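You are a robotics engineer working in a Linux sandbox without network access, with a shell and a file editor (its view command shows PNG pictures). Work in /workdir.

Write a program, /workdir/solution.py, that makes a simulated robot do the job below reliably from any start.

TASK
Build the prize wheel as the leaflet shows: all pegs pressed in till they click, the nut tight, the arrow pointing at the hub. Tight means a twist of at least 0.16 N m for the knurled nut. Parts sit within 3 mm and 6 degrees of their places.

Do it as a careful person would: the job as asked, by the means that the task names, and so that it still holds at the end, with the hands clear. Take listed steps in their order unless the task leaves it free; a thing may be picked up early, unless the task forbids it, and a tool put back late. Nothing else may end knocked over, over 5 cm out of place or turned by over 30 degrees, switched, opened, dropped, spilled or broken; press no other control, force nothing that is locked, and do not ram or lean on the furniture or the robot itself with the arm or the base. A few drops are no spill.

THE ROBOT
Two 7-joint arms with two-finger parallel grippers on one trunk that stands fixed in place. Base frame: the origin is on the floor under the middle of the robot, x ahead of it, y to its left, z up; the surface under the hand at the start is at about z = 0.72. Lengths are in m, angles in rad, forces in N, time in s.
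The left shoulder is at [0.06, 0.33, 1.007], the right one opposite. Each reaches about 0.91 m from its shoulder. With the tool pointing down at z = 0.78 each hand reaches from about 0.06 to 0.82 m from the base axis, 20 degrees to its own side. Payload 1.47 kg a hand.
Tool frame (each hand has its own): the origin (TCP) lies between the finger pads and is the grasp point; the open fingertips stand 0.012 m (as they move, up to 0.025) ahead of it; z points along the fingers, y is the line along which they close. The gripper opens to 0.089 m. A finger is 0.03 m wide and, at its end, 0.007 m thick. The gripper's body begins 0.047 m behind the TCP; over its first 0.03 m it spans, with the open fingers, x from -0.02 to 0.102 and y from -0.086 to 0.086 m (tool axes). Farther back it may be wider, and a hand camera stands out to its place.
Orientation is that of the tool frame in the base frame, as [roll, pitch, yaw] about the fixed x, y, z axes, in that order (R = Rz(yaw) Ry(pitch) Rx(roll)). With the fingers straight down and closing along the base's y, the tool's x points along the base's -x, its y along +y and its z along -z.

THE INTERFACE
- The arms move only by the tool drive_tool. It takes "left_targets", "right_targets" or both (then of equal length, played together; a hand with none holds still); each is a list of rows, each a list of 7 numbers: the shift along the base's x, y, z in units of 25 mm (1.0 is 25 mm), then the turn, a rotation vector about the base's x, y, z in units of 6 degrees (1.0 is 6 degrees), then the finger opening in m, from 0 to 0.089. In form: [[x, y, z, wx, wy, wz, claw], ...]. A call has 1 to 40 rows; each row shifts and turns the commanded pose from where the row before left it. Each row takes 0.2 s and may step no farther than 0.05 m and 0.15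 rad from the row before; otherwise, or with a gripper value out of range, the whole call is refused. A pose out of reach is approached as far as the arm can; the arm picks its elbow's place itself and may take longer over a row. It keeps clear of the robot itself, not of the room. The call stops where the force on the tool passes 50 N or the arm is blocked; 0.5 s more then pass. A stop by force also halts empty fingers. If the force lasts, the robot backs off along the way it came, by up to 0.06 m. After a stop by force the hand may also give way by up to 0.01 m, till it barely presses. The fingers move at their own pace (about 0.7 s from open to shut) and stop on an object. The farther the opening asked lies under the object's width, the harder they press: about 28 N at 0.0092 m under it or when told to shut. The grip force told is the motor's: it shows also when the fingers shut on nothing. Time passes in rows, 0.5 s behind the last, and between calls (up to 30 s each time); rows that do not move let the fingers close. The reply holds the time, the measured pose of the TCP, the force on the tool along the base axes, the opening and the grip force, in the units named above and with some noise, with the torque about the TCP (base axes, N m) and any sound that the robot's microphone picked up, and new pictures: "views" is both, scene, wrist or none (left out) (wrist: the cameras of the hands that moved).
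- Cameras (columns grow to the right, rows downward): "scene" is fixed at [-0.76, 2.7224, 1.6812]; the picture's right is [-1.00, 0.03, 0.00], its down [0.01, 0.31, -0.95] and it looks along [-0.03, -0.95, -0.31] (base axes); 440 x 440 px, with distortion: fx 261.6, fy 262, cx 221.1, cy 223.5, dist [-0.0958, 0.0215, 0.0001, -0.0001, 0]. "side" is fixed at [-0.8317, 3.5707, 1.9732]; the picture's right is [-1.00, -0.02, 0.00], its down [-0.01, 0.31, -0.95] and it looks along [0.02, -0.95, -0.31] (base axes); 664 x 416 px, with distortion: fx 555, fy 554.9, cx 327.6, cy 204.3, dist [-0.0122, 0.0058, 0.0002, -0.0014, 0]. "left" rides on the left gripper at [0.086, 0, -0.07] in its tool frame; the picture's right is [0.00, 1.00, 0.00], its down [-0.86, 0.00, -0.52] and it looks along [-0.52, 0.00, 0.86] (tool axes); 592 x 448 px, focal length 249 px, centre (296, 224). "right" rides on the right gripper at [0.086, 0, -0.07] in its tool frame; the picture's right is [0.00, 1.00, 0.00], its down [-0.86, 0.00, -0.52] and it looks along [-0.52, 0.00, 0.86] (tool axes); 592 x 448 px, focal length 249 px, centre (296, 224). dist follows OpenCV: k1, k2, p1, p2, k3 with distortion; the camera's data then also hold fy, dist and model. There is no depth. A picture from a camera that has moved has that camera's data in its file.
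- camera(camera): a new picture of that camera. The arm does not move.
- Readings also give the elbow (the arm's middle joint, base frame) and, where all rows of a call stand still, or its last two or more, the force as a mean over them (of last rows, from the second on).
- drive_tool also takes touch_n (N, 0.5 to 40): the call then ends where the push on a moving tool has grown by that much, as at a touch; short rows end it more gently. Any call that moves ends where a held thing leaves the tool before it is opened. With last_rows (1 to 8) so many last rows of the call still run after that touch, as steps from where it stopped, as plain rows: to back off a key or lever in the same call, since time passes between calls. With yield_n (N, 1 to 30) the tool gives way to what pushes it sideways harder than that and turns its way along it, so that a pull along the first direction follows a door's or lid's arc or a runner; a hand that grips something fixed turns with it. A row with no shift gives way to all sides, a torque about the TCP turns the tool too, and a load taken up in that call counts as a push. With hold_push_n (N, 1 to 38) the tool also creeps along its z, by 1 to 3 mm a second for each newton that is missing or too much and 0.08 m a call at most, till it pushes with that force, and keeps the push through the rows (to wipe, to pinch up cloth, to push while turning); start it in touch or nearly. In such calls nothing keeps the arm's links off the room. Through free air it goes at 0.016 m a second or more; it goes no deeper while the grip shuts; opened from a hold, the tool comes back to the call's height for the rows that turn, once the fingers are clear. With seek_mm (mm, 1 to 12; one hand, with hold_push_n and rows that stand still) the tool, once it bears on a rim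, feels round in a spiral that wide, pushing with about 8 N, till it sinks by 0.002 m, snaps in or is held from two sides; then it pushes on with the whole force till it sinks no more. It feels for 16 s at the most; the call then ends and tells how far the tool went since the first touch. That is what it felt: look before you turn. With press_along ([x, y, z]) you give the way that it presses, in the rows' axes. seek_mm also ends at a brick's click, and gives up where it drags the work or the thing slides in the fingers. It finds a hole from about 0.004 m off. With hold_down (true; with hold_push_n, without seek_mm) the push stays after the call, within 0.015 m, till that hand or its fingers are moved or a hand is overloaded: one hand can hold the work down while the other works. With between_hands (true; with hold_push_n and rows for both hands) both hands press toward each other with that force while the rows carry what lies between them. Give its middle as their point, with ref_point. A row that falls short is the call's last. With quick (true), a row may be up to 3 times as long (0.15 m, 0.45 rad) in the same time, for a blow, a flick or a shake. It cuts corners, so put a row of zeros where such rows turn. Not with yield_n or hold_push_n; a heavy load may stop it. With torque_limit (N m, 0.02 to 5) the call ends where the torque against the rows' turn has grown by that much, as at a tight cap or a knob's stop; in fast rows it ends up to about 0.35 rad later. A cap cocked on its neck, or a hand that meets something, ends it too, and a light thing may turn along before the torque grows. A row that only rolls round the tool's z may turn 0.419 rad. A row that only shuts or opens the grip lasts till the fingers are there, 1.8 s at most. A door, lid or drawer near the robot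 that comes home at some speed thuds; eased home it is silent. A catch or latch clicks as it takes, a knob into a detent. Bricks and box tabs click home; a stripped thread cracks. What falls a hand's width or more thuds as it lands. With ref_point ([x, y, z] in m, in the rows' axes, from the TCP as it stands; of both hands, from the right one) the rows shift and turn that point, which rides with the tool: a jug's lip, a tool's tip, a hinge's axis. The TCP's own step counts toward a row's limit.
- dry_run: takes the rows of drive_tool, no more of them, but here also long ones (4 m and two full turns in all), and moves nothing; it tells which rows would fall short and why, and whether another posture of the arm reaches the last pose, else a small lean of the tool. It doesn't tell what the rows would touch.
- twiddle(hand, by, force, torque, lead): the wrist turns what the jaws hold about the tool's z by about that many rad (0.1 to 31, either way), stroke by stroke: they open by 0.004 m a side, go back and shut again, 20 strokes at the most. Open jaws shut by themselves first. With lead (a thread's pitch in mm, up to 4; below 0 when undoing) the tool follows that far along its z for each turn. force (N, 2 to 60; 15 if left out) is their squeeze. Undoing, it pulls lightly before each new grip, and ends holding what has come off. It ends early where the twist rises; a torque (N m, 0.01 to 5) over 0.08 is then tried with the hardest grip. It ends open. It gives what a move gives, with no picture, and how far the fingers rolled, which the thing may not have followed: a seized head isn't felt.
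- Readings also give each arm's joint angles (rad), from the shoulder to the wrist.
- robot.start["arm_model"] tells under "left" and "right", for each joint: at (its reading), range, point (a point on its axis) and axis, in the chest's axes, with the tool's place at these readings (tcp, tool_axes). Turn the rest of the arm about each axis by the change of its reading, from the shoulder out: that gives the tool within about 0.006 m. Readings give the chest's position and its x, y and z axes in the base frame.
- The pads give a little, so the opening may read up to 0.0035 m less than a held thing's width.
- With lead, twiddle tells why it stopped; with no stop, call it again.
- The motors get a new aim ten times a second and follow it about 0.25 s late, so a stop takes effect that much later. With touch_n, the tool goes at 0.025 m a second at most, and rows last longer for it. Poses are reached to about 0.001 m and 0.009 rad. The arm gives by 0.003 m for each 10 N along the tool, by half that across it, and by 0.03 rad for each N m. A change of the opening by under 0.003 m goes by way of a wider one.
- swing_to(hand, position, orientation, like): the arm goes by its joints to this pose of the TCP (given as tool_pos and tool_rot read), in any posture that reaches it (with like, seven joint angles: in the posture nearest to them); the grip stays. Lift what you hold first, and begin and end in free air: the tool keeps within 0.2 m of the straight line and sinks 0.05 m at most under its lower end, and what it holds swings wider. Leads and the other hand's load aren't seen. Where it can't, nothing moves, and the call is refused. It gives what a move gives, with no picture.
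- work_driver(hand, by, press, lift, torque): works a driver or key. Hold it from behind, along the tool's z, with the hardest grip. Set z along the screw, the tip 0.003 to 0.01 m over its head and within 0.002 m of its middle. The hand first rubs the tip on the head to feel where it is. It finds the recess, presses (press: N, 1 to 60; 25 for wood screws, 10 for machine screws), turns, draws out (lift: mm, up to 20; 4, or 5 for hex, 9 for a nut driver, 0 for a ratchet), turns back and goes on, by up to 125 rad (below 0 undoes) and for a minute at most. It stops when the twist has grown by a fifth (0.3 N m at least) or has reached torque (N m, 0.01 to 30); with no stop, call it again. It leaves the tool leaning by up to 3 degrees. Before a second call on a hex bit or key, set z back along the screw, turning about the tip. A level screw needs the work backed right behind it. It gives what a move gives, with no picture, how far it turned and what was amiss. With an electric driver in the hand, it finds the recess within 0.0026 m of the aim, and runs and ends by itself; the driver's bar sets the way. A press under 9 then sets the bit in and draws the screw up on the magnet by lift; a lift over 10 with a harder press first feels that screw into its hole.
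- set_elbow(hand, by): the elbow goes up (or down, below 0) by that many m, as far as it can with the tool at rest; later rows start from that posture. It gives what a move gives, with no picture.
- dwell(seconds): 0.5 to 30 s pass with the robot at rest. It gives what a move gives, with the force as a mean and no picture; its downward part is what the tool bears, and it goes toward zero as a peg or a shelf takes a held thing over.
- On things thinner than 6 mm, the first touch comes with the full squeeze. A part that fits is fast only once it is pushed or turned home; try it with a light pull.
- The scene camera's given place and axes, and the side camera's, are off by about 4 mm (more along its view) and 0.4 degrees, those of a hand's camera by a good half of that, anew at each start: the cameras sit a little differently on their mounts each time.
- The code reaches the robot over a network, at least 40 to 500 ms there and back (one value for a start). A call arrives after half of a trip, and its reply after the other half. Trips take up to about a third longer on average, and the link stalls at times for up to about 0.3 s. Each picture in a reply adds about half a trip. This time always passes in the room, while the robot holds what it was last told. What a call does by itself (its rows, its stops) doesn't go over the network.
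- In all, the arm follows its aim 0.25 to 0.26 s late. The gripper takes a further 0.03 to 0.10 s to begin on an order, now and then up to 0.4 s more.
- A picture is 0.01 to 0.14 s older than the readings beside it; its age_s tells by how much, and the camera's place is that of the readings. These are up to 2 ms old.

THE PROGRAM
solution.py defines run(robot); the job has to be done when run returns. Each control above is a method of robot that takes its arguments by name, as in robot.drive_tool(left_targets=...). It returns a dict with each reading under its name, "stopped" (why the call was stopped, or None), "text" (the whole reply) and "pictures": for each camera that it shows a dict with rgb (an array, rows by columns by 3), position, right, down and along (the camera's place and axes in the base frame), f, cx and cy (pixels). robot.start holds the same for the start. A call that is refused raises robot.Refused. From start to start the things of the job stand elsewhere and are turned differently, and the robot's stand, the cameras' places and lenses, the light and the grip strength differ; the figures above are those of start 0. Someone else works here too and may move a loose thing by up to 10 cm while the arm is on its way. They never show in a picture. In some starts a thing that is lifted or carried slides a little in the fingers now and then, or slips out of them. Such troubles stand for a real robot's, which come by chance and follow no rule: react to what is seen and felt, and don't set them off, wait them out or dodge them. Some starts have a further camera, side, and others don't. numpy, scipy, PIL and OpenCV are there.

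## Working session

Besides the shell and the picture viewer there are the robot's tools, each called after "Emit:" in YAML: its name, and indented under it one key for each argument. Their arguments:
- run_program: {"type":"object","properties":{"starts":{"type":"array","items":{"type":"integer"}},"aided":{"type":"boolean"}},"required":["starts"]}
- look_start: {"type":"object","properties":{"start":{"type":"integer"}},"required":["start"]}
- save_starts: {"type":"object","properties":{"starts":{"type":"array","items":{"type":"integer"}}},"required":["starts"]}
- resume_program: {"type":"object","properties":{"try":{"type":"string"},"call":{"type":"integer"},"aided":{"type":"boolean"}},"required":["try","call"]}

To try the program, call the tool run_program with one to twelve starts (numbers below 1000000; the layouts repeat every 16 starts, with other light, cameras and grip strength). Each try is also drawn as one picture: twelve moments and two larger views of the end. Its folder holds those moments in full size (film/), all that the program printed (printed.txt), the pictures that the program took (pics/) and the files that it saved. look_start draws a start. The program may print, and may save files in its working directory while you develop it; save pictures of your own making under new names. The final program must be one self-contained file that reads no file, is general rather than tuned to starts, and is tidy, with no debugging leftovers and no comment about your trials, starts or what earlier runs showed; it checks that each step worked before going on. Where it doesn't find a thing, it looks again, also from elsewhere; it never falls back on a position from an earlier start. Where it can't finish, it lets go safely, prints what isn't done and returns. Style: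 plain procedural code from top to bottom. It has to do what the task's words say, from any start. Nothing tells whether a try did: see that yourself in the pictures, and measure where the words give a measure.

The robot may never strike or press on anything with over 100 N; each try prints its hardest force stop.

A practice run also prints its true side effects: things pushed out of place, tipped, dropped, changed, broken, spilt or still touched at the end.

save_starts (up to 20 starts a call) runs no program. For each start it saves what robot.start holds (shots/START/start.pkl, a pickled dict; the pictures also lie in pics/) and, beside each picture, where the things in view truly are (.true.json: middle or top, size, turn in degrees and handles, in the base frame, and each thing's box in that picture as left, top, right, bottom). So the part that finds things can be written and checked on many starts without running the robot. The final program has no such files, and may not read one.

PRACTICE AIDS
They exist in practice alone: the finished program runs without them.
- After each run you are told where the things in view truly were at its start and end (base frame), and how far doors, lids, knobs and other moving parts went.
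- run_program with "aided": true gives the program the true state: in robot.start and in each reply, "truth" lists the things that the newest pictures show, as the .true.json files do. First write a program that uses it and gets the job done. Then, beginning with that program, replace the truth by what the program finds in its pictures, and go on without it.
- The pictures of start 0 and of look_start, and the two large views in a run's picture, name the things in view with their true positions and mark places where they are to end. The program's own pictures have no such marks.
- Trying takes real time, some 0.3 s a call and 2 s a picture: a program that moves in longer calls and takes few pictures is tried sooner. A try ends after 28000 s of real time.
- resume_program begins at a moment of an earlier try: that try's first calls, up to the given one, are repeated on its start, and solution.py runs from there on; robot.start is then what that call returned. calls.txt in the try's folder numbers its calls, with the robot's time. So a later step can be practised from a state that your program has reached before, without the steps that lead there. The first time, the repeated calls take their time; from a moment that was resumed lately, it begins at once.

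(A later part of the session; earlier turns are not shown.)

```bash
cd /workdir && cat src/d_plan.py src/e_move.py
```

```text
# ---------------------------------------------------------------- choosing hand and grasp

SHOULDERS = {hand: np.array([0.06, 0.33 * SIDE[hand], 1.007]) for hand in HANDS}
UPPER_ARM, FOREARM, ELBOW_SET, WRIST_SET, WRIST_TO_TCP = 0.2976, 0.3512, 0.2225, 0.076, 0.247
FINGER_ROOMS = (0.006, 0.0025)
COST_OF_A_MOVE = 4.0
NO_WAY = 1000.0


def grasps_on(centre, basis, width, half_a, half_b, contact, lows, pitches):
    """Grasps across two opposite sides. In the plane of the pads, b is the part's upright and a the way the tool leans.

    The fingertips are set so that they keep off a floor under b, and off one under a as well where they have to.
    """
    touched = grid(np.arange(-contact, contact + 0.5), np.arange(-half_b, half_b + 0.1, 0.5))
    grasps = []
    for pitch in pitches:
        sin, cos = np.sin(np.radians(pitch)), np.cos(np.radians(pitch))
        for a in {round(1.7 - half_a + 15 * cos, 1)} | ({0.0} if pitch <= 30 else set()):
            for low in lows:
                b = low + 15 * sin
                offsets = touched - (a, b)
                held = touched[(np.abs(offsets @ (cos, -sin)) < 14.5) & (np.abs(offsets @ (sin, cos) - 20) < 18.5)]
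                span = length(np.ptp(held, axis=0)) if len(held) else 0
                if span >= 4.5 and (pitch >= 20 or a == 0):
                    for flip in (0, 180):
                        tip = frame(np.array([a, 0, b]) / 1000, about("y", pitch) @ FINGERS_DOWN @ about("z", flip))
                        pose = frame(np.array(centre) / 1000, basis) @ tip @ frame(-UP * fingertip(width / 1000))
                        grasps.append((pose, width / 1000, (6 / min(span, 16)) ** 2 + 0.3 * (a / 10) ** 2))
    return grasps


def grasp_table(grasps):
    poses, widths, costs = zip(*grasps)
    return dict(poses=np.array(poses), widths=np.array(widths), costs=np.array(costs))


SLIGHT, STEEP = (0, 4, 8, 12, 16, 20), (25, 30, 35, 40, 45, 50, 60, 75, 90)
GRASPS = {
    "peg": grasp_table(grasps_on((0, 0, 20), np.eye(3), 12.4, 6.2, 11, 0, (-17, -14, -10, -6, 0), SLIGHT + STEEP)),
    "bush": grasp_table(grasps_on((0, 0, 0), np.eye(3), 27, 4, 6, 0, (-15, -10, -3.7, -1.5), SLIGHT + STEEP)),
    "nut": grasp_table(grasps_on((0, 0, 0), np.eye(3), 29.4, 4, 7, 0, (-15, -10, -4.5, -2), SLIGHT + STEEP)),
    "wheel": grasp_table(grasps_on((0, 0, 22), about("z", 7.5), 35, 18, 10, 0, (-8,), SLIGHT[:4])),
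    "post": grasp_table(grasps_on((0, 0, 40), np.eye(3), 18, 9, 22, 9, (-15, -4, 6), SLIGHT + STEEP)),
    "arrow": grasp_table(
        grasps_on((0, 0, 7), np.eye(3), 22, 11, 7, 11, (-5, -2), SLIGHT + STEEP[:6])
        + grasps_on((0, 0, 7), about("z", 180), 22, 11, 7, 11, (-5, -2), SLIGHT[1:])
        + grasps_on((0, 0, 7), about("x", 180), 22, 11, 7, 11, (-5,), (0,) + STEEP[2:6])
        + grasps_on((0, 0, 7), about("x", 90), 14, 11, 11, 11, (-8,), (0,) + STEEP[2:6])
        + grasps_on((0, 0, 7), about("x", -90), 14, 11, 11, 11, (-8,), (0,) + STEEP[2:6])),
}
ROUND = np.array([frame(rotation=about("z", angle)) for angle in range(0, 360, 15)])
EITHER_FACE = np.vstack([ROUND, ROUND @ frame(rotation=about("x", 180))])
SYMMETRIES = {"peg": ROUND, "bush": EITHER_FACE, "nut": EITHER_FACE, "wheel": ROUND, "post": ROUND[::6], "arrow": ROUND[:1]}
MOST_LEAN = {"peg": 17, "bush": 21, "nut": 1.5, "wheel": 9, "post": 17, "arrow": 17}


def skin(solids, spacing):
    """Points all over these bodies' surfaces, about so far apart."""
    points = []
    for body in solids:
        corners = body["corners"]
        for triangle in corners[ConvexHull(corners).simplices]:
            count = int(length(triangle - np.roll(triangle, 1, 0)).max() / spacing * 2) + 1
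            shares = grid(*[np.linspace(0, 1, count + 1)] * 2)
            shares = shares[shares.sum(1) < 1.001]
            points.append(np.c_[shares, 1 - shares.sum(1)] @ triangle)
    points = np.vstack([body["corners"] for body in solids] + points)
    return points[np.unique((points / spacing).round(), axis=0, return_index=True)[1]]


@cache
def pinches(kind):
    """Every way, on a grid, to pinch the part across one of its axes, however little of it the pads get."""
    points, grasps = skin(SHAPES[kind]["solids"], 0.0015), []
    for basis in [np.eye(3), about("x", 90)] + [about("z", 90)] * (kind == "arrow"):
        for rotation in [basis @ about("y", pitch) @ FINGERS_DOWN for pitch in range(0, 360, 15)]:
            local, middle = points @ rotation, SHAPES[kind]["middle"] @ rotation
            low, high = local.min(0), local.max(0)
            depths = np.arange(high[2] - 0.0017, low[2] + 0.003, -0.0025)
            for x, z in grid(np.arange(low[0] - 0.011, high[0] + 0.012, 0.004), depths[depths < low[2] + 0.045]):
                beyond = np.maximum(np.abs(local[:, 0] - x) - 0.015, local[:, 2] - z)
                covered, held = local[beyond < 0.0005, 1], local[(beyond < -0.002) & (local[:, 2] > z - 0.035), 1]
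                if len(held) > 8 and np.ptp(covered) - np.ptp(held) < 0.0007:
                    width, touching = round(np.ptp(held), 3), min((held < held.min() + 0.0005).sum(), (held > held.max() - 0.0005).sum())
                    tool = frame(rotation @ (x, (held.min() + held.max()) / 2, z - fingertip(width)), rotation)
                    cost = 10 / np.sqrt(touching) + 40 * np.hypot(x - middle[0], z - 0.008 - middle[2])
                    grasps += [(tool @ flip, width, cost) for flip in ROUND[::12]]
    return grasp_table(grasps)


@cache
def gripper_points(width, room=FINGER_ROOMS[0]):
    """Points on the fingers, from shut on this width to open by this room a side, and on the rest of the hand."""
    half, tip, far = width * 500, fingertip(width) * 1000, (width / 2 + room) * 1000
    fingers = np.array([(x, side * y, tip - back) for x in np.linspace(-15, 15, 5) for side in (1, -1)
                        for back in (0, 6, 13, 20, 30, 40) for y in (half + 0.5, far + 7 + back / 4)]) / 1000
    rest = finger_solids(width + 2 * room)[1::2] + [
        box(55, 102, -45, 45, -120, -47), box(-40, 60, -55, 55, -150, -85), lathe([(50, -150), (50, -290)], count=8)]
    return fingers, skin(rest, 0.022)


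def leaflet_zone():
    """The room kept free for the leaflet that stands behind the board."""
    zone = shape([solid(rect(180, 450, -340, 340, -12), rect(268, 450, -340, 340, 265))], spacing=100)
    return dict(kind="leaflet", shape=zone, pose=job["board"]["pose"])


def widened(heights, reach):
    return cv2.dilate(heights, cv2.getStructuringElement(cv2.MORPH_ELLIPSE, (2 * reach + 1,) * 2))


def obstacle_maps(without):
    """The height map without this part, with everything widened by 1, 3, 6 and 12 mm."""
    maps = [height_map([item for item in everything() if item is not without] + [leaflet_zone()])]
    for reach in (1, 2, 3, 6):
        maps.append(widened(maps[-1], reach))
    return maps[1:]


def clearance(tools, points, heights):
    """For each tool pose, how far these points of the tool stay above the heights."""
    least = []
    for batch in np.array_split(tools.astype(np.float32), len(tools) // 1000 + 1):
        world = points.astype(np.float32) @ batch[:, :3, :3].transpose(0, 2, 1) + batch[:, None, :3, 3]
        least.append((world[..., 2] - heights[cells(world)]).min(1))
    return np.concatenate(least)


def crowding(tools, width, maps):
    """A cost for how near the hand comes to other things."""
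    fingers, rest = gripper_points(width, job["room"])
    cost = np.full(len(tools), NO_WAY)
    clear = np.flatnonzero(clearance(tools, fingers, maps[0]) > 0.0012)
    clear = clear[clearance(tools[clear], rest, maps[3]) > 0.003]
    cost[clear] = 3.0
    for heights, level in ((maps[1], 0.8), (maps[2], 0.2), (maps[3], 0.0)):
        clear = clear[clearance(tools[clear], fingers, heights) > 0.0012]
        cost[clear] = level
    return cost


def dot(a, b):
    return (a * b).sum(-1)


def unit(vectors):
    return vectors / length(vectors)[..., None].clip(1e-9)


def strain(hand, tools):
    """A cost for how near the arm, elbow up, is to the end of its reach or of its wrist's range."""
    place, across, along = tools[..., :3, 3] - SHOULDERS[hand], tools[..., :3, 0], tools[..., :3, 2]
    offset = outward = unit(place * (1, 1, 0))
    for _ in range(4):
        wrist = place - WRIST_TO_TCP * along - WRIST_SET * offset
        span, level = length(wrist), unit(wrist * (1, 1, 0))
        bend = np.arccos(((FOREARM ** 2 + span ** 2 - UPPER_ARM ** 2) / (2 * FOREARM * span)).clip(-1, 1))
        slope = (np.arcsin(wrist[..., 2] / span) - bend - ELBOW_SET)[..., None]
        forearm = level * np.cos(slope) + UP * np.sin(slope)
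        offset = unit(forearm - along * dot(forearm, along)[..., None])
    under = level * np.sin(slope) - UP * np.cos(slope)
    twist = np.degrees(np.abs(np.arctan2(dot(along, np.cross(UP, level)), dot(along, under))))
    flex = np.degrees(np.arccos(dot(forearm, along).clip(-1, 1)))
    roll = np.degrees(np.arccos(dot(offset, across).clip(-1, 1)))
    upright = across - (along - UP) * (across[..., 2] / (along[..., 2] - 1).clip(max=-1e-6))[..., None]
    roll = np.maximum(roll, np.degrees(np.arccos(dot(outward, upright).clip(-1, 1))))
    lifted = length(wrist + 0.06 * UP)
    cost = 3 * ramp(span, 0.615, 0.64) ** 2 + 0.5 * ramp(roll, 100, 150) + ramp(flex, 35, 20) + ramp(twist, 60, 95)
    possible = (span < 0.64) & (lifted < 0.646) & (span > 0.24) & (roll < 150) & (flex > 20) & (flex < 140) & (twist < 95)
    return np.where(possible, cost, NO_WAY)


def grasp_costs(kind, poses, grasps, maps, most_lean=None):
    """The cost of having the part at each pose, by pose, hand, symmetry and grasp. Fitting a part allows less lean."""
    tools = np.asarray(poses)[:, None, None] @ SYMMETRIES[kind][:, None] @ grasps["poses"]
    lean = np.degrees(np.arccos(-tools[..., 2, 2].clip(-1, 1)))
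    askew = np.degrees(np.arcsin(np.abs(tools[..., 2, 1]).clip(0, 1)))
    cost = (lean / (10 if most_lean else 45)) ** 2 + (askew / 10) ** 2 + grasps["costs"] / 2
    worth = np.nonzero((lean <= (most_lean or 61)) & (askew < (30 if kind in ("arrow", "post") else 9)))
    costs = np.full((len(tools), 2) + tools.shape[1:3], NO_WAY)
    tools, widths = tools[worth], grasps["widths"][worth[2]]
    strains, crowded = np.array([strain(hand, tools) for hand in HANDS]), np.full(len(tools), NO_WAY)
    for width in set(widths):
        chosen = (widths == width) & (strains.min(0) < NO_WAY)
        crowded[chosen] = crowding(tools[chosen], width, maps)
    for k in range(2):
        costs[worth[0], k, worth[1], worth[2]] = cost[worth] + strains[k] + crowded
    return costs


def best_turn(kind, costs):
    """Costs by pose, hand and grasp. Only the wheel shows how it is turned, so there each turn is a grasp of its own."""
    return costs.reshape(len(costs), 2, -1) if kind == "wheel" else costs.min(2)


def free_spots(maps, radius):
    """Spots on the board, well apart, with nothing within this radius."""
    board, spots = job["board"]["pose"], []
    around = np.vstack([ring(r, 0, count=int(300 * r) + 1) for r in np.arange(0, radius, 0.012)])
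    local = grid(np.arange(-0.135, 0.1, 0.01), np.arange(-0.34, 0.35, 0.01), [0])
    for spot in carry(board, local[np.argsort(length(local - (-0.17, 0, 0)))]):
        flat = np.abs(maps[2][cells(spot + around)] - board[2, 3]).max() < 0.001
        if flat and all(length(spot - other) > 0.07 for other in spots):
            spots.append(spot)
    return spots[:10]


def resting_places(kind, maps):
    """Where the part can be set down on its way: the pose it is let go in, the pose it then has, and how deep it goes in."""
    board, places = job["board"]["pose"], []
    headings = range(0, 360, 30)
    rotations = {"peg": attitudes((90,), headings), "wheel": attitudes((0,), headings[::2]),
                 "post": attitudes((0,), headings[:3]) + attitudes((90,), headings),
                 "arrow": attitudes((0, -90), headings)}.get(kind, [np.eye(3)] + attitudes((45,), headings))
    corners, middle = SHAPES[kind]["corners"], SHAPES[kind]["middle"]
    for spot in free_spots(maps, SHAPES[kind]["radius"] + 0.004):
        for rotation in rotations:
            poses = [frame(spot - turned @ middle * (1, 1, 0) - UP * (corners @ turned[2]).min(), turned)
                     for turned in (rotation, np.eye(3) if kind in ("bush", "nut") else rotation)]
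            places.append((*poses, 0.0))
    for x, y in HOLDERS if kind == "peg" else ():
        pose = board @ frame((x / 1000, y / 1000, 0))
        if maps[2][cells(pose[:3, 3])] < board[2, 3] + 0.009:
            places.append((pose, pose, 0.008))
    return places


def whims(item, size):
    """Random extra costs for a part that has given trouble, so that the next attempt differs."""
    return job["dice"].random(size) * min(job["troubles"].get(item["kind"], 0), 4) * 0.7


def plan_move(item, seat):
    """The next move of a loose part on the cheapest way to its seat, or None if there is no way."""
    kind, maps = item["kind"], obstacle_maps(item)
    picks = grasp_costs(kind, [item["pose"]], GRASPS[kind], maps)
    picks += whims(item, picks.shape[1:]) + np.array([0.3 * (hand != job["hand"]) for hand in HANDS])[:, None, None]
    first = best_turn(kind, picks)[0]
    final = best_turn(kind, grasp_costs(kind, [seat], GRASPS[kind], maps, MOST_LEAN[kind]))
    places, onward = [(seat, seat, None)], final
    if (first + final[0]).min() > COST_OF_A_MOVE + 1:
        places += resting_places(kind, maps)
    if len(places) > 1:
        down, up = [np.concatenate([best_turn(kind, grasp_costs(kind, [place[k] for place in places[n:n + 20]], GRASPS[kind], maps))
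                                    for n in range(1, len(places), 20)]) for k in (0, 1)]
        for _ in range(3):
            rest = (up + onward.min(0)).min((1, 2)) + COST_OF_A_MOVE
            onward = np.concatenate([final, down + rest[:, None, None]])
    total = first + onward.min(0)
    if total.min() >= NO_WAY:
        return None
    side, index = np.unravel_index(total.argmin(), total.shape)
    hand, (goal, after, depth) = HANDS[side], places[onward[:, side, index].argmin()]
    if kind == "wheel":
        symmetry, index = divmod(index, len(GRASPS[kind]["widths"]))
    else:
        tools = item["pose"] @ SYMMETRIES[kind] @ GRASPS[kind]["poses"][index]
        symmetry = (picks[0, side, :, index] + turning(hand, tools)).argmin()
    grasp = SYMMETRIES[kind][symmetry] @ GRASPS[kind]["poses"][index]
    note("plan", kind, hand, "cost", total.min().round(2), "to", "seat" if depth is None else goal[:3, 3].round(3), round(tilt(goal)),
         "lean", round(180 - tilt(item["pose"] @ grasp)), "pitch", round(180 - tilt(grasp)))
    return dict(hand=hand, grasp=grasp, width=GRASPS[kind]["widths"][index], goal=goal, after=after, depth=depth)


def plan_pinch(item):
    """Any pinch that gets a part out of an awkward place, with the fingers less far open if need be, or None."""
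    kind, maps = item["kind"], obstacle_maps(item)
    for room in FINGER_ROOMS if kind != "wheel" else ():
        job["room"], grasps = room, pinches(kind)
        costs = grasp_costs(kind, [item["pose"]], grasps, maps)[0]
        costs += whims(item, costs.shape)
        side, symmetry, index = np.unravel_index(costs.argmin(), costs.shape)
        if costs.min() < NO_WAY:
            grasp = SYMMETRIES[kind][symmetry] @ grasps["poses"][index]
            note("pinch", kind, HANDS[side], costs.min().round(2), grasps["widths"][index], room, "lean", round(180 - tilt(item["pose"] @ grasp)))
            return dict(hand=HANDS[side], grasp=grasp, width=grasps["widths"][index], goal=None)
    return None


def turning(hand, tools):
    """A small cost for how far the hand has to turn to these poses."""
    now = lean_and_heading(hand, tool_pose(hand), True)[1]
    return np.array([0.15 * abs(lean_and_heading(hand, tool)[1] - now) if tool[2, 2] < -0.3 else 0 for tool in tools])


def plan_placing(hand, goal, most_lean):
    """The goal, turned as suits the hand best where the held part's symmetry allows it, or None."""
    item = job["held"]
    grasps = grasp_table([(inverse(job["grip"]), job["width"], 0.0)])
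    costs = grasp_costs(item["kind"], [goal], grasps, obstacle_maps(item), most_lean)[0, HANDS.index(hand), :, 0]
    goals = goal @ SYMMETRIES[item["kind"]]
    costs = costs + turning(hand, goals @ grasps["poses"][0])
    best = 0 if item["kind"] == "wheel" else costs.argmin()
    return goals[best] if costs[best] < NO_WAY else None


def pair_peg_and_hole(holes, due):
    """The loose peg and the hole among those due that are best done next, with an eye on all that follow."""
    pegs = [item for item in job["parts"] if item["kind"] == "peg" and not item["fitted"]]
    finals = grasp_costs("peg", [peg_seat(hole) for hole in holes], GRASPS["peg"], obstacle_maps(None), MOST_LEAN["peg"]).min(2)
    usable = finals.min((0, 1)) < NO_WAY
    grasps = {key: values[usable] for key, values in GRASPS["peg"].items()}
    extra = np.array([0.3 * (hand != job["hand"]) for hand in HANDS])[:, None]
    costs = np.array([(grasp_costs("peg", [peg["pose"]], grasps, obstacle_maps(peg)).min(2) + finals[..., usable] + extra)
                      .min((1, 2), initial=NO_WAY) for peg in pegs])
    costs = np.minimum(costs, 20 + 5 * np.isin(holes, due)) + whims(pegs[0], costs.shape)
    pairs = [(costs[p, h] + 100 * (holes[h] not in due), p, h) for p, h in zip(*linear_sum_assignment(costs - 100 * np.isin(holes, due)))]
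    _, p, h = min(pairs)
    return pegs[p], holes[h]


# ---------------------------------------------------------------- moving the arms

class Setback(Exception):
    """A step didn't work; the table is looked over again and the step tried anew."""


def ask(control, **arguments):
    job["reply"] = getattr(job["robot"], control)(**arguments)
    return job["reply"]


def reading(hand, name):
    return np.float64(job["reply"][f"{hand}_{name}"])


def tool_pose(hand):
    return frame(reading(hand, "tool_pos"), Rotation.from_euler("xyz", reading(hand, "tool_rot")).as_matrix())


def bearing(hand, pose):
    return np.arctan2(pose[1, 3] - SHOULDERS[hand][1], pose[0, 3] - SHOULDERS[hand][0])


def lean_and_heading(hand, pose, as_it_stands=False):
    """The tool's lean off the vertical, and its turn about it, counted on the side that the wrist can get to."""
    lean = np.cross(-UP, pose[:3, 2]) / np.sinc(1 - tilt(pose) / 180)
    across = turn(-lean) @ pose[:3, 0]
    middle = bearing(hand, pose) + (SIDE[hand] * reading(hand, "joint angles")[6] if as_it_stands else 0)
    return lean, middle + wrap(np.arctan2(across[1], across[0]) - middle)


def drive(hand, steps, **options):
    """Plays these steps, each a shift in m and a turn in rad, at the hand's present opening."""
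    rows = [[*map(float, np.r_[step[:3] / 0.025, step[3:] / np.radians(6)]), float(job["gap"][hand])] for step in steps]
    for first in range(0, len(rows), 40):
        reply = ask("drive_tool", **{f"{hand}_targets": rows[first:first + 40]}, views="none", **options)
        job["clicked"] |= any(word in reply["text"] for word in ("snap", "click"))
        if job["held"]:
            job["held"]["pose"] = tool_pose(hand) @ job["grip"]
            check_hold(hand)
        if reply["stopped"]:
            return reply["stopped"]
    return None


def check_hold(hand):
    """Raises a setback if the fingers aren't on the held part any more."""
    if reading(hand, "finger_gap") < job["width"] - 0.005:
        lose(job["held"])
        raise Setback("the fingers are empty")


def lose(item):
    job["lost_at"] = middle_of(item)
    job["parts"] = [other for other in job["parts"] if other is not item]
    if item is job["held"]:
        job["held"] = None


def set_gap(hand, gap):
    job["gap"][hand] = float(np.clip(gap, 0, WIDE_OPEN))
    drive(hand, [np.zeros(6)])


def step_to(hand, goal, stride=0.02, **options):
    """A short straight move from where the tool is."""
    change = difference(tool_pose(hand), goal)
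    count = int(max(length(change[:3]) / stride, length(change[3:]) / 0.1)) + 1
    return drive(hand, [change / count] * count, **options)


def true_up(hand, goal, within):
    """Corrects the tool's pose until it is within this distance of the goal, and tells whether it is about there."""
    for share in (1, 0.7, 0.5):
        change = difference(tool_pose(hand), goal)
        if length(change[:3]) < within and length(change[3:]) < 0.015:
            break
        step_to(hand, nudged(tool_pose(hand), share * change, tool_pose(hand)[:3, 3]))
    change = difference(tool_pose(hand), goal)
    return length(change[:3]) < within + 0.002 and length(change[3:]) < 0.04


def lower(hand, distance, stride, touch=2.5):
    """Goes down by this distance, or up if it is below zero, and tells whether the hand met something on the way."""
    count = int(abs(distance) / stride) + 1
    return drive(hand, [np.r_[-UP * distance / count, 0, 0, 0]] * count, touch_n=touch)


def poses_between(hand, start, goal, stride, angle):
    (lean0, heading0), (lean1, heading1) = lean_and_heading(hand, start, True), lean_and_heading(hand, goal)
    if length(difference(start, goal)[3:]) < 0.3:
        heading1 = heading0 + wrap(heading1 - heading0)
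    count = int(max(length(goal[:3, 3] - start[:3, 3]) / stride, (length(lean1 - lean0) + abs(heading1 - heading0)) / angle)) + 1
    return [frame(start[:3, 3] + share * (goal[:3, 3] - start[:3, 3]),
                  turn(lean0 + share * (lean1 - lean0)) @ turn(UP * (heading0 + share * (heading1 - heading0))) @ FINGERS_DOWN)
            for share in np.linspace(0, 1, count + 1)]


def at_height(pose, height):
    return shifted(pose, UP * max(height - pose[2, 3], 0))


def swing(hand, goal):
    """Goes to the goal by the joints, ending with the elbow up."""
    side, angle = SIDE[hand], bearing(hand, goal)
    like = [-side * angle, 0.3, 0, 1.7, 0, 1.14, side * (lean_and_heading(hand, goal)[1] - angle)]
    ask("swing_to", hand=hand, position=goal[:3, 3].tolist(), like=[float(joint) for joint in like],
        orientation=Rotation.from_matrix(goal[:3, :3]).as_euler("xyz").tolist())


def straighten_arm(hand):
    """Brings the arm back to its usual posture, high over the near side of the table."""
    now = tool_pose(hand)
    step_to(hand, at_height(now, 0.97), 0.04)
    angle = np.clip(bearing(hand, now), -0.4, 0.4)
    swing(hand, frame(SHOULDERS[hand] + about("z", np.degrees(angle)) @ (0.52, 0, -0.04), turn(UP * angle) @ FINGERS_DOWN))


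def fly(hand, goal):
    """Up, across and down to the goal, clear of what is on the way and of any loose part that may have been put there."""
    start, item = tool_pose(hand), job["held"]
    points = np.vstack(gripper_points(round(max(job["gap"][hand], reading(hand, "finger_gap")), 2)))
    if item:
        points = np.vstack([points, carry(job["grip"], np.vstack([item["shape"]["corners"], item["shape"]["points"][::4]]))])
    way = np.array(poses_between(hand, start, goal, 0.01, 0.08))
    heights = obstacle_maps(item)[3]
    if length(goal[:2, 3] - start[:2, 3]) > 0.05:
        heights = heights.clip(max([top_of(other) for other in job["parts"] if other is not item and not other["fitted"]], default=0))
    height = (way[:, 2, 3] - clearance(way, points, heights)).max() + 0.012
    stops = [start, at_height(start, height), at_height(goal, height), goal]
    stride, angle = (0.04, 0.14) if item else (0.07, 0.3)
    steps = []
    for a, b in zip(stops, stops[1:]):
        if np.abs(a - b).max() > 1e-4:
            upright = length(a[:2, 3] - b[:2, 3]) < 1e-6
            poses = poses_between(hand, a, b, 0.025 if upright else stride, angle)
            steps += [difference(p, q) for p, q in zip(poses, poses[1:])] + [np.zeros(6)]
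    stopped = drive(hand, steps, **({} if item else {"quick": True}))
    if stopped:
        raise Setback(stopped)


def travel(hand, goal, within=0.003):
    """Takes the hand through free air to the goal, once the other hand is out of the way."""
    if job["hand"] != hand:
        other, job["hand"] = job["hand"], hand
        if other:
            park(other)
    if abs(reading(hand, "joint angles")[0] + SIDE[hand] * bearing(hand, tool_pose(hand))) > 1.3 and not job["held"]:
        straighten_arm(hand)
    fly(hand, goal)
    if length(difference(tool_pose(hand), goal)[:3]) > 0.02 or not true_up(hand, goal, within):
        straighten_arm(hand)
        fly(hand, goal)
        if not true_up(hand, goal, within):
            raise Setback("the arm didn't get there")


def parking_place(hand):
    return frame((0.48, 0.56 * SIDE[hand], 0.95), about("z", 20 * SIDE[hand]) @ FINGERS_DOWN)


def park(hand):
    job["gap"][hand] = WIDE_OPEN
    fly(hand, parking_place(hand))


def look(hand):
    picture = job["robot"].camera(camera=hand)["pictures"][hand]
    view = make_view(picture, hand, tool_pose(hand), float(reading(hand, "finger_gap")))
    if job["held"]:
        job["held"]["pose"] = view["tool"] @ job["grip"]
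    return view
```

```bash
cd /workdir && sed -n 1,360p src/f_job.py
```

```text
# ---------------------------------------------------------------- looking over the table

ROUGHLY_KNOWN = (0.02, 0.02, FIXED, FIXED, FIXED, 0.1)
CLOSELY_KNOWN = (0.002, 0.002, FIXED, FIXED, FIXED, 0.02)
ZONES = [("right", -0.03, -0.2), ("left", -0.03, 0.2), (None, -0.08, 0), ("right", -0.05, -0.42), ("left", -0.05, 0.42),
         ("right", 0.06, -0.25), ("left", 0.06, 0.25), ("right", -0.14, -0.15), ("left", -0.14, 0.15)]


def locate_board():
    """Finds the base and the board under it roughly, in the first pictures or else from further places."""
    views = [make_view(job["reply"]["pictures"][hand], hand, tool_pose(hand), WIDE_OPEN) for hand in HANDS
             if hand in job["reply"].get("pictures", {})]
    pose = find_base(views) if views else None
    for hand in HANDS:
        step_to(hand, at_height(tool_pose(hand), 1.0), 0.04)
        swing(hand, at_height(parking_place(hand), 1.0))
    for hand, x, y in [(hand, x, y) for x in (0.5, 0.6) for y in (0.1, 0.3) for hand in HANDS]:
        if pose is None:
            swing(hand, frame((x, y * SIDE[hand], 1.08), about("z", -120 * SIDE[hand]) @ FINGERS_DOWN))
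            views.append(look(hand))
            swing(hand, at_height(parking_place(hand), 1.0))
            pose = find_base(views)
    if pose is None:
        raise Setback("the base isn't to be seen")
    job.update(board=thing("board", pose), base=thing("base", pose), lost_at=pose[:3, 3])


def view_zone(hand, x, y):
    """Four pictures from all round of this spot of the board."""
    centre = carry(job["board"]["pose"], (x, y, 0))
    hand = hand or min(HANDS, key=lambda name: length(centre - SHOULDERS[name]) - 0.1 * (name == job["hand"]))
    facing, heights, poses = np.degrees(bearing(hand, frame(centre))), obstacle_maps(None)[3], []
    for angle, pitch, out, up in ((130, -5, 0.17, 0.27), (45, 20, 0.08, 0.3), (-45, 20, 0.08, 0.3), (-130, -5, 0.17, 0.27)):
        heading = about("z", facing + angle)
        rotation = heading @ FINGERS_DOWN @ about("y", pitch)
        pose = frame(centre + heading @ (out, 0, up) - rotation @ LENS, rotation)
        choices = np.array([shifted(pose, about("z", facing) @ (back, 0, 0)) for back in (0, 0.04, -0.04, -0.08, -0.12)])
        usable = (strain(hand, choices) < NO_WAY) & (clearance(choices, np.vstack(gripper_points(0.08)), heights) > 0.02)
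        poses += list(choices[usable][:1])
    if lean_and_heading(hand, tool_pose(hand), True)[1] < np.radians(facing):
        poses.reverse()
    views, job["gap"][hand] = [], WIDE_OPEN
    for pose in poses:
        travel(hand, pose, 0.015)
        views.append(look(hand))
    return views


def missing():
    return [kind for kind, count in PART_COUNT.items() if len(parts_of(kind)) < count]


def stands(item):
    return tilt(item["pose"]) < 0.1


def find_in_seat(kind, views):
    """A part of this kind that the views show in an empty seat or on its way into it, in a list."""
    outcomes = []
    for hole in empty_holes() if kind == "peg" else [None]:
        seat = seat_of(kind, hole)
        near = views_on(seat[:3, 3], views)
        for rise in np.arange(-NUT_TRAVEL * (kind == "nut"), FITS[kind][0] - 0.002, 0.004):
            item = thing(kind, shifted(seat, UP * rise))
            if colour_match(item, near, everything())[0] > 0.5 and not overlaps(item, everything()):
                fit([item], [(0.0005, 0.0005, 0.003, FIXED, FIXED, 0.05)], near, (5, 4, 3, 2), everything())
                outcomes.append((likeness(item, near, everything()), item))
    note("in seat", kind, [round(score, 2) for score, _ in outcomes])
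    return [item for score, item in sorted(outcomes, key=lambda outcome: outcome[0])[-1:] if score > 0.5]


def take_stock(views):
    """Follows the base, forgets the loose parts that these views show to be gone, and finds the parts that are missing."""
    if not follow_base(views):
        pose = find_base(views)
        if pose is not None:
            place_base(pose)
            follow_base(views, ROUGHLY_KNOWN, (16, 12, 8, 5, 3, 2))
    for item in [item for item in job["parts"] if not item["fitted"]]:
        near = views_on(middle_of(item), views)
        if near and colour_match(item, near, everything())[1] > 1.2:
            fit([item], [ON_ITS_FACE if stands(item) else ANY_WAY], near, (4, 3, 2), everything())
            level_roll(item)
            if likeness(item, near, everything()) < 0.5:
                lose(item)
    for kind in missing():
        if kind == next_step() != "wheel":
            job["parts"] += find_in_seat(kind, views)
        if kind in missing():
            job["parts"] += find_parts(kind, PART_COUNT[kind] - len(parts_of(kind)), views, everything())


def survey(views, zones):
    """Looks at one zone after the other until no part is missing."""
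    for zone in zones:
        if views and not missing():
            break
        views = views + view_zone(*zone)
        take_stock(views)
    job["just_surveyed"] = True
    note("stock", missing(), [(item["kind"], middle_of(item).round(4).tolist(), round(tilt(item["pose"])))
                              for item in job["parts"] if not item["fitted"]])


def first_survey():
    """Finds the board, the base and the parts, and with them how each hand's camera really sits."""
    views, large = view_zone(*ZONES[0]) + view_zone(*ZONES[1]), [job["board"], job["base"]]
    fit([], [], views, (30, 30, 24, 16, 16, 12, 8, 6, 4, 3), [], HANDS)
    fit(large, [ROUGHLY_KNOWN] * 2, views, (16, 12, 12, 8), large)
    fit(large, [ROUGHLY_KNOWN] * 2, views, (6, 4, 3, 2, 2), large, HANDS)
    take_stock(views)
    standing = [item for item in job["parts"] if stands(item)]
    fit(large + standing, [CLOSELY_KNOWN] * 2 + [(0.002, 0.002, 0.001, FIXED, FIXED, 0.1)] * len(standing), views,
        (4, 3, 2, 2, 2), everything(), HANDS)
    ground = ground_map(large)
    for item in standing:
        settle(item, views_on(middle_of(item), views), everything(), ground)
    note("rig", [(item["pose"][:3, 3].round(4), round(edge_match(item, views, everything())[0], 2)) for item in large],
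         {hand: (job["mount"][hand] * 1000).round(1) for hand in HANDS})
    survey(views, ZONES[2:])


def survey_again():
    """Looks round where something was last seen or lost, then farther off if need be."""
    x, y, _ = carry(inverse(job["board"]["pose"]), job["lost_at"])
    here = (None, np.clip(x, -0.12, 0.04), np.clip(y, -0.35, 0.35))
    survey([], [here] + sorted(ZONES, key=lambda zone: np.hypot(zone[1] - x, zone[2] - y)))


def place_base(pose):
    """Moves the base in the model, and with it all that is fitted."""
    change = pose @ inverse(job["base"]["pose"])
    for item in [job["base"]] + fitted(*PART_COUNT):
        item["pose"] = change @ item["pose"]


def follow_wheel(wheel, views, slack, reaches):
    """Reads anew where the fitted wheel is and how far it has spun, and takes its pegs and the base along."""
    seen, others = dict(wheel), [item for item in everything() if item["kind"] not in ("wheel", "peg")]
    turn_wheel_to_pattern(seen, views, 60)
    fit([seen], [(*slack[:5], 0.1)], views, reaches, others)
    score, amount = edge_match(seen, views, others)
    note("wheel", round(score, 2), round(amount), seen["pose"][:3, 3].round(4), np.degrees(rotvec(seen["pose"][:3, :3])[2]).round(1))
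    if score > 0.3 and amount > 170:
        place_base(shifted(job["base"]["pose"], seen["pose"][:3, 3] - wheel["pose"][:3, 3]))
        for item in fitted("peg") + [wheel]:
            item["pose"] = seen["pose"] @ inverse(wheel["pose"]) @ item["pose"]
    return score > 0.3 or amount < 170


def follow_base(views, slack=CLOSELY_KNOWN, reaches=(8, 5, 3, 2, 2)):
    """The base stands loose: reads anew where it is, and tells whether it is still about where it was."""
    for wheel in fitted("wheel"):
        if not follow_wheel(wheel, views, slack, reaches):
            return False
        slack = (FIXED,) * 5 + (slack[5],)
    base, others = dict(job["base"]), [job["board"]] + job["parts"]
    fit([base], [slack], views, reaches, others)
    if not fitted("wheel"):
        rivals = [dict(base, pose=shifted(base["pose"], shift)) for shift in ring(0.0025, 0, count=4)] + [dict(job["base"])]
        for rival in rivals:
            fit([rival], [CLOSELY_KNOWN], views, (3, 2, 2), others)
        base = max([base] + rivals, key=lambda rival: edge_match(rival, views, others)[0])
    score, amount = edge_match(base, views, others)
    note("base", round(score, 2), round(amount), base["pose"][:3, 3].round(4), np.degrees(rotvec(base["pose"][:3, :3])[2]).round(1))
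    if score > 0.3 and amount > 30:
        wheel_poses = [item["pose"] for item in fitted("wheel", "peg")]
        place_base(base["pose"])
        for item, pose in zip(fitted("wheel", "peg"), wheel_poses):
            item["pose"] = pose
    return score > 0.3 or amount < 40 or bool(fitted("wheel"))


# ---------------------------------------------------------------- picking and placing

# By kind: how far the part goes in from its first touch, how hard it is pushed home, and how far short it may be let go.
FITS = {"bush": (0.059, 0, 0.041), "wheel": (0.047, 0, 0.029), "nut": (0.0054, 3, 0.0025), "peg": (0.009, 22, 0.001),
        "post": (0.014, 10, 0.002), "arrow": (0.012, 10, 0.002)}
HOLDER_FIT = (0.008, 3, 0.005)
STIFFNESS = 2000.0
LEAFLET_HOLES = [(0, 1, 2, 3), (4, 5, 6, 7)]
NUT_PITCH, NUT_TRAVEL, NUT_TORQUE = 0.00125, 0.0076, 0.25


def empty_holes():
    return [hole for hole in range(8) if hole not in [peg["hole"] for peg in fitted("peg")]]


def peg_seat(hole):
    return parts_of("wheel")[0]["pose"] @ frame((HOLES[hole] - (0, 0, 9)) / 1000)


def seat_of(kind, hole=None):
    """Where the part belongs. The nut's is where it rests on the first turn of the thread."""
    if kind == "peg":
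        return peg_seat(hole)
    if kind == "arrow":
        post = parts_of("post")[0]["pose"]
        toward = min(ROUND[::6], key=lambda quarter: (post @ quarter)[:3, 0] @ job["base"]["pose"][:3, 0])
        return post @ frame((0, 0, 0.062)) @ toward
    x, z, heading = {"bush": (AXLE_X, 26, 0), "wheel": (AXLE_X, 32, -90), "nut": (AXLE_X, 80.6, 0), "post": (SOCKET_X, 20, 0)}[kind]
    return job["base"]["pose"] @ frame((x / 1000, 0, z / 1000), about("z", heading))


def check_scene(item, view):
    """From just above a part: makes sure that it and the others in sight are where they were, and refines its pose."""
    before, scene = middle_of(item), everything()
    slack = (0.003, 0.003, FIXED, FIXED, FIXED, 0.1) if stands(item) else (0.002, 0.002, 0.0002, 0.02, 0.02, 0.1)
    fit([item], [slack], [view], (6, 4, 3, 2), scene)
    score = likeness(item, [view], scene)
    note("hover", item["kind"], round(score, 2), ((middle_of(item) - before) * 1000).round(2))
    job["lost_at"], fresh, job["just_surveyed"] = before, job["just_surveyed"], False
    if score < (0.25 if fresh else 0.4):
        lose(item)
        raise Setback(f"the {item['kind']} isn't where it was")
    for other in job["parts"]:
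        if not fresh and not other["fitted"] and other is not item and length(middle_of(other) - before) < 0.2:
            colour, sight = colour_match(other, [view], scene)
            if sight > 0.7 and colour < 0.4 and edge_match(other, [view], scene)[0] < 0.2:
                note("gone", other["kind"], middle_of(other).round(3), round(colour, 2))
                lose(other)
                raise Setback(f"a {other['kind']} has been moved")


def pick(item, move):
    hand, width = move["hand"], move["width"]
    grasp = item["pose"] @ move["grasp"]
    rise = top_of(item) - grasp[2, 3] + fingertip(width) + 0.025
    job["gap"][hand] = width + 2 * job["room"]
    travel(hand, shifted(grasp, UP * rise), 0.004)
    before = item["pose"]
    check_scene(item, look(hand))
    if item["kind"] not in ("post", "arrow", "wheel") and stands(item):
        item["pose"] = frame(item["pose"][:3, 3], before[:3, :3])
    grasp = item["pose"] @ move["grasp"]
    step_to(hand, shifted(grasp, UP * (rise - 0.018)))
    if step_to(hand, shifted(grasp, UP * 0.001), 0.004, touch_n=4):
        raise Setback(f"the fingers met something beside the {item['kind']}")
    true_up(hand, grasp, 0.0015)
    set_gap(hand, width - 0.012)
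    grip = inverse(tool_pose(hand)) @ item["pose"]
    centre = carry(grip, carry(move["grasp"], UP * (fingertip(width) - 0.005)))
    job.update(held=item, grip=shifted(grip, (0, -centre[1], 0)), width=width)
    note("gripped", item["kind"], reading(hand, "finger_gap"), reading(hand, "finger_force"), (centre * 1000).round(1))
    check_hold(hand)
    if reading(hand, "finger_gap") > width + 0.004:
        let_go(hand, item)
        lose(item)
        raise Setback(f"the {item['kind']} sits askew in the fingers")


def let_go(hand, item):
    """Opens the fingers a little and lifts them clear of the part."""
    job["held"] = None
    set_gap(hand, max(job["width"], reading(hand, "finger_gap")) + 2 * job["room"])
    now = tool_pose(hand)
    step_to(hand, at_height(now, top_of(item) + fingertip(job["width"]) + 0.03), 0.012)


def check_grip(view):
    """Reads from the picture how the part sits in the fingers now. Tells how far its end has shifted there."""
    item, tool = job["held"], view["tool"]
    before, best = item["pose"], None
    for slack, reaches in (((0.0004, 0.0004, 0.0003, 0.004, 0.01, 0.01), (4, 3, 2, 2)),
                           ((0.001, 0.0004, 0.004, 0.01, 0.15, 0.01), (16, 12, 8, 5, 3, 2, 2))):
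        item["pose"] = before
        fit([item], [slack], [view], reaches, everything(), axes=tool[:3, :3])
        score = edge_match(item, [view], everything())[0]
        change = difference(inverse(tool) @ before, inverse(tool) @ item["pose"])
        note("in hand", item["kind"], round(score, 2), (change[:3] * 1000).round(2), np.degrees(change[3:]).round(1))
        if best is None or score > best[0] + 0.15:
            best = (score, item["pose"])
    item["pose"] = best[1]
    job["grip"] = inverse(tool) @ item["pose"]
    return length(carry(item["pose"], item["shape"]["corners"]) - carry(before, item["shape"]["corners"])).max()


def sight_seat(kind, hole, view):
    """The part's seat as this close picture shows it, last by the edges right round it. Wheel and post lean in their play."""
    if not follow_base([view]):
        raise Setback("the base has been moved")
    if kind == "arrow":
        fit(fitted("post"), [(0.0004, 0.0004, FIXED, 0.02, 0.02, 0.03)], [view], (5, 4, 3, 2, 2), everything())
        return seat_of(kind)
    seat, owner = seat_of(kind, hole), fitted("wheel")[0] if kind == "peg" else job["base"]
    seen, others = dict(owner), [item for item in job["parts"] if item is not owner]
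    if kind == "peg":
        fit([seen], [(0.001, 0.001, FIXED, 0.015, 0.015, 0.02)], [view], (4, 3, 2, 2), others)
    seen = excerpt(seen, seat[:3, 3], 0.025 if kind == "post" else 0.008)
    fit([seen], [(0.0004, 0.0004, FIXED, FIXED, FIXED, FIXED)], [view], (3, 2, 2), others)
    opening = seat[:3, 3] + FITS[kind][0] * UP
    shift = carry(seen["pose"] @ inverse(owner["pose"]), opening) - opening
    note("seat", seat[:3, 3].round(4), (shift * 1000).round(2))
    return shifted(seat, shift)


def line_up(hand, goal, within):
    """Brings the held part's lower end this near to where the goal puts it, and gives the force at rest there.

    The arm ends every move a little off, each time differently, so it is set anew until it happens to stand well.
    """
    corners = carry(goal @ job["grip"], job["held"]["shape"]["corners"])
    end = carry(inverse(goal), corners[corners[:, 2] < corners[:, 2].min() + 0.002].mean(0))
    step_to(hand, shifted(goal, 0.003 * UP))
    for attempt in range(16):
        miss, change = carry(goal, end) - carry(tool_pose(hand), end), difference(tool_pose(hand), goal)
        note("miss", (miss * 1000).round(2), np.degrees(change[3:]).round(1))
        if length(miss[:2]) < within * (1 + attempt / 20) and abs(miss[2]) < 0.0009 and length(change[3:]) < 0.02:
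            break
        step = 0.5 * np.r_[miss, change[3:]] + (attempt > 1) * job["dice"].normal(0, (0, 0, 0, 0.004, 0.004, 0))
        drive(hand, [step - np.r_[0.0015 * UP * (attempt == 0), 0, 0, 0]])
    drive(hand, [np.zeros(6)] * 3)
    return reading(hand, "wrist_force")


def height_over(hand, goal):
    return tool_pose(hand)[2, 3] - goal[2, 3]


def side_step(attempt):
    """None at first, then a small step to a new side each time, in case the aim is a little off."""
    return turn(UP * 2.4 * attempt) @ (0.0006 * (attempt > 1), 0, 0)


def find_mouth(hand, goal, way_in, with_seek):
    """Sets the part into its seat's mouth in one short move, and tells how deep it went."""
    drive(hand, [np.r_[-UP * (height_over(hand, goal) - way_in + 0.006), 0, 0, 0]])
    note("plunge depth", round((way_in - height_over(hand, goal)) * 1000, 1), (difference(tool_pose(hand), goal)[:2] * 1000).round(1))
    if with_seek and way_in - height_over(hand, goal) < 0.003:
        drive(hand, [np.zeros(6)] * 3, hold_push_n=6, seek_mm=2.5, press_along=[0, 0, -1])
        note("seek depth", round((way_in - height_over(hand, goal)) * 1000, 1), (difference(tool_pose(hand), goal)[:2] * 1000).round(1))
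    return way_in - height_over(hand, goal)


def slide_down(hand, goal, slack, rest):
    """Slides the part down the axle. Where it catches on the axle's shoulder, it is pushed, or lifted and set on anew."""
    for attempt in range(7):
        lower(hand, height_over(hand, goal) + 0.002, 0.002, 3)
        caught = height_over(hand, goal)
        note("slide", round(caught * 1000, 1))
        if caught < 0.003:
            break
        press_home(hand, shifted(goal, UP * max(caught, 0.004)), 7, 0, rest)
        if height_over(hand, goal) > caught - 0.003:
            if caught < slack:
                break
            aside = difference(tool_pose(hand), goal)[:3] * (1, 1, 0) + side_step(attempt)
            drive(hand, [np.r_[0.007 * UP, 0, 0, 0], np.zeros(6), np.r_[aside, 0, 0, 0]])
    return height_over(hand, goal) < slack


def press_home(hand, goal, push, slack, rest):
    """Pushes the part down in small steps, giving way to the side. Tells whether it clicked or bears the push in its seat.

    Under load the arm strays away from its shoulder, so each loaded step leads a little toward it.
    """
    inward = unit((SHOULDERS[hand] - goal[:3, 3])[:2])
    for _ in range(25):
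```

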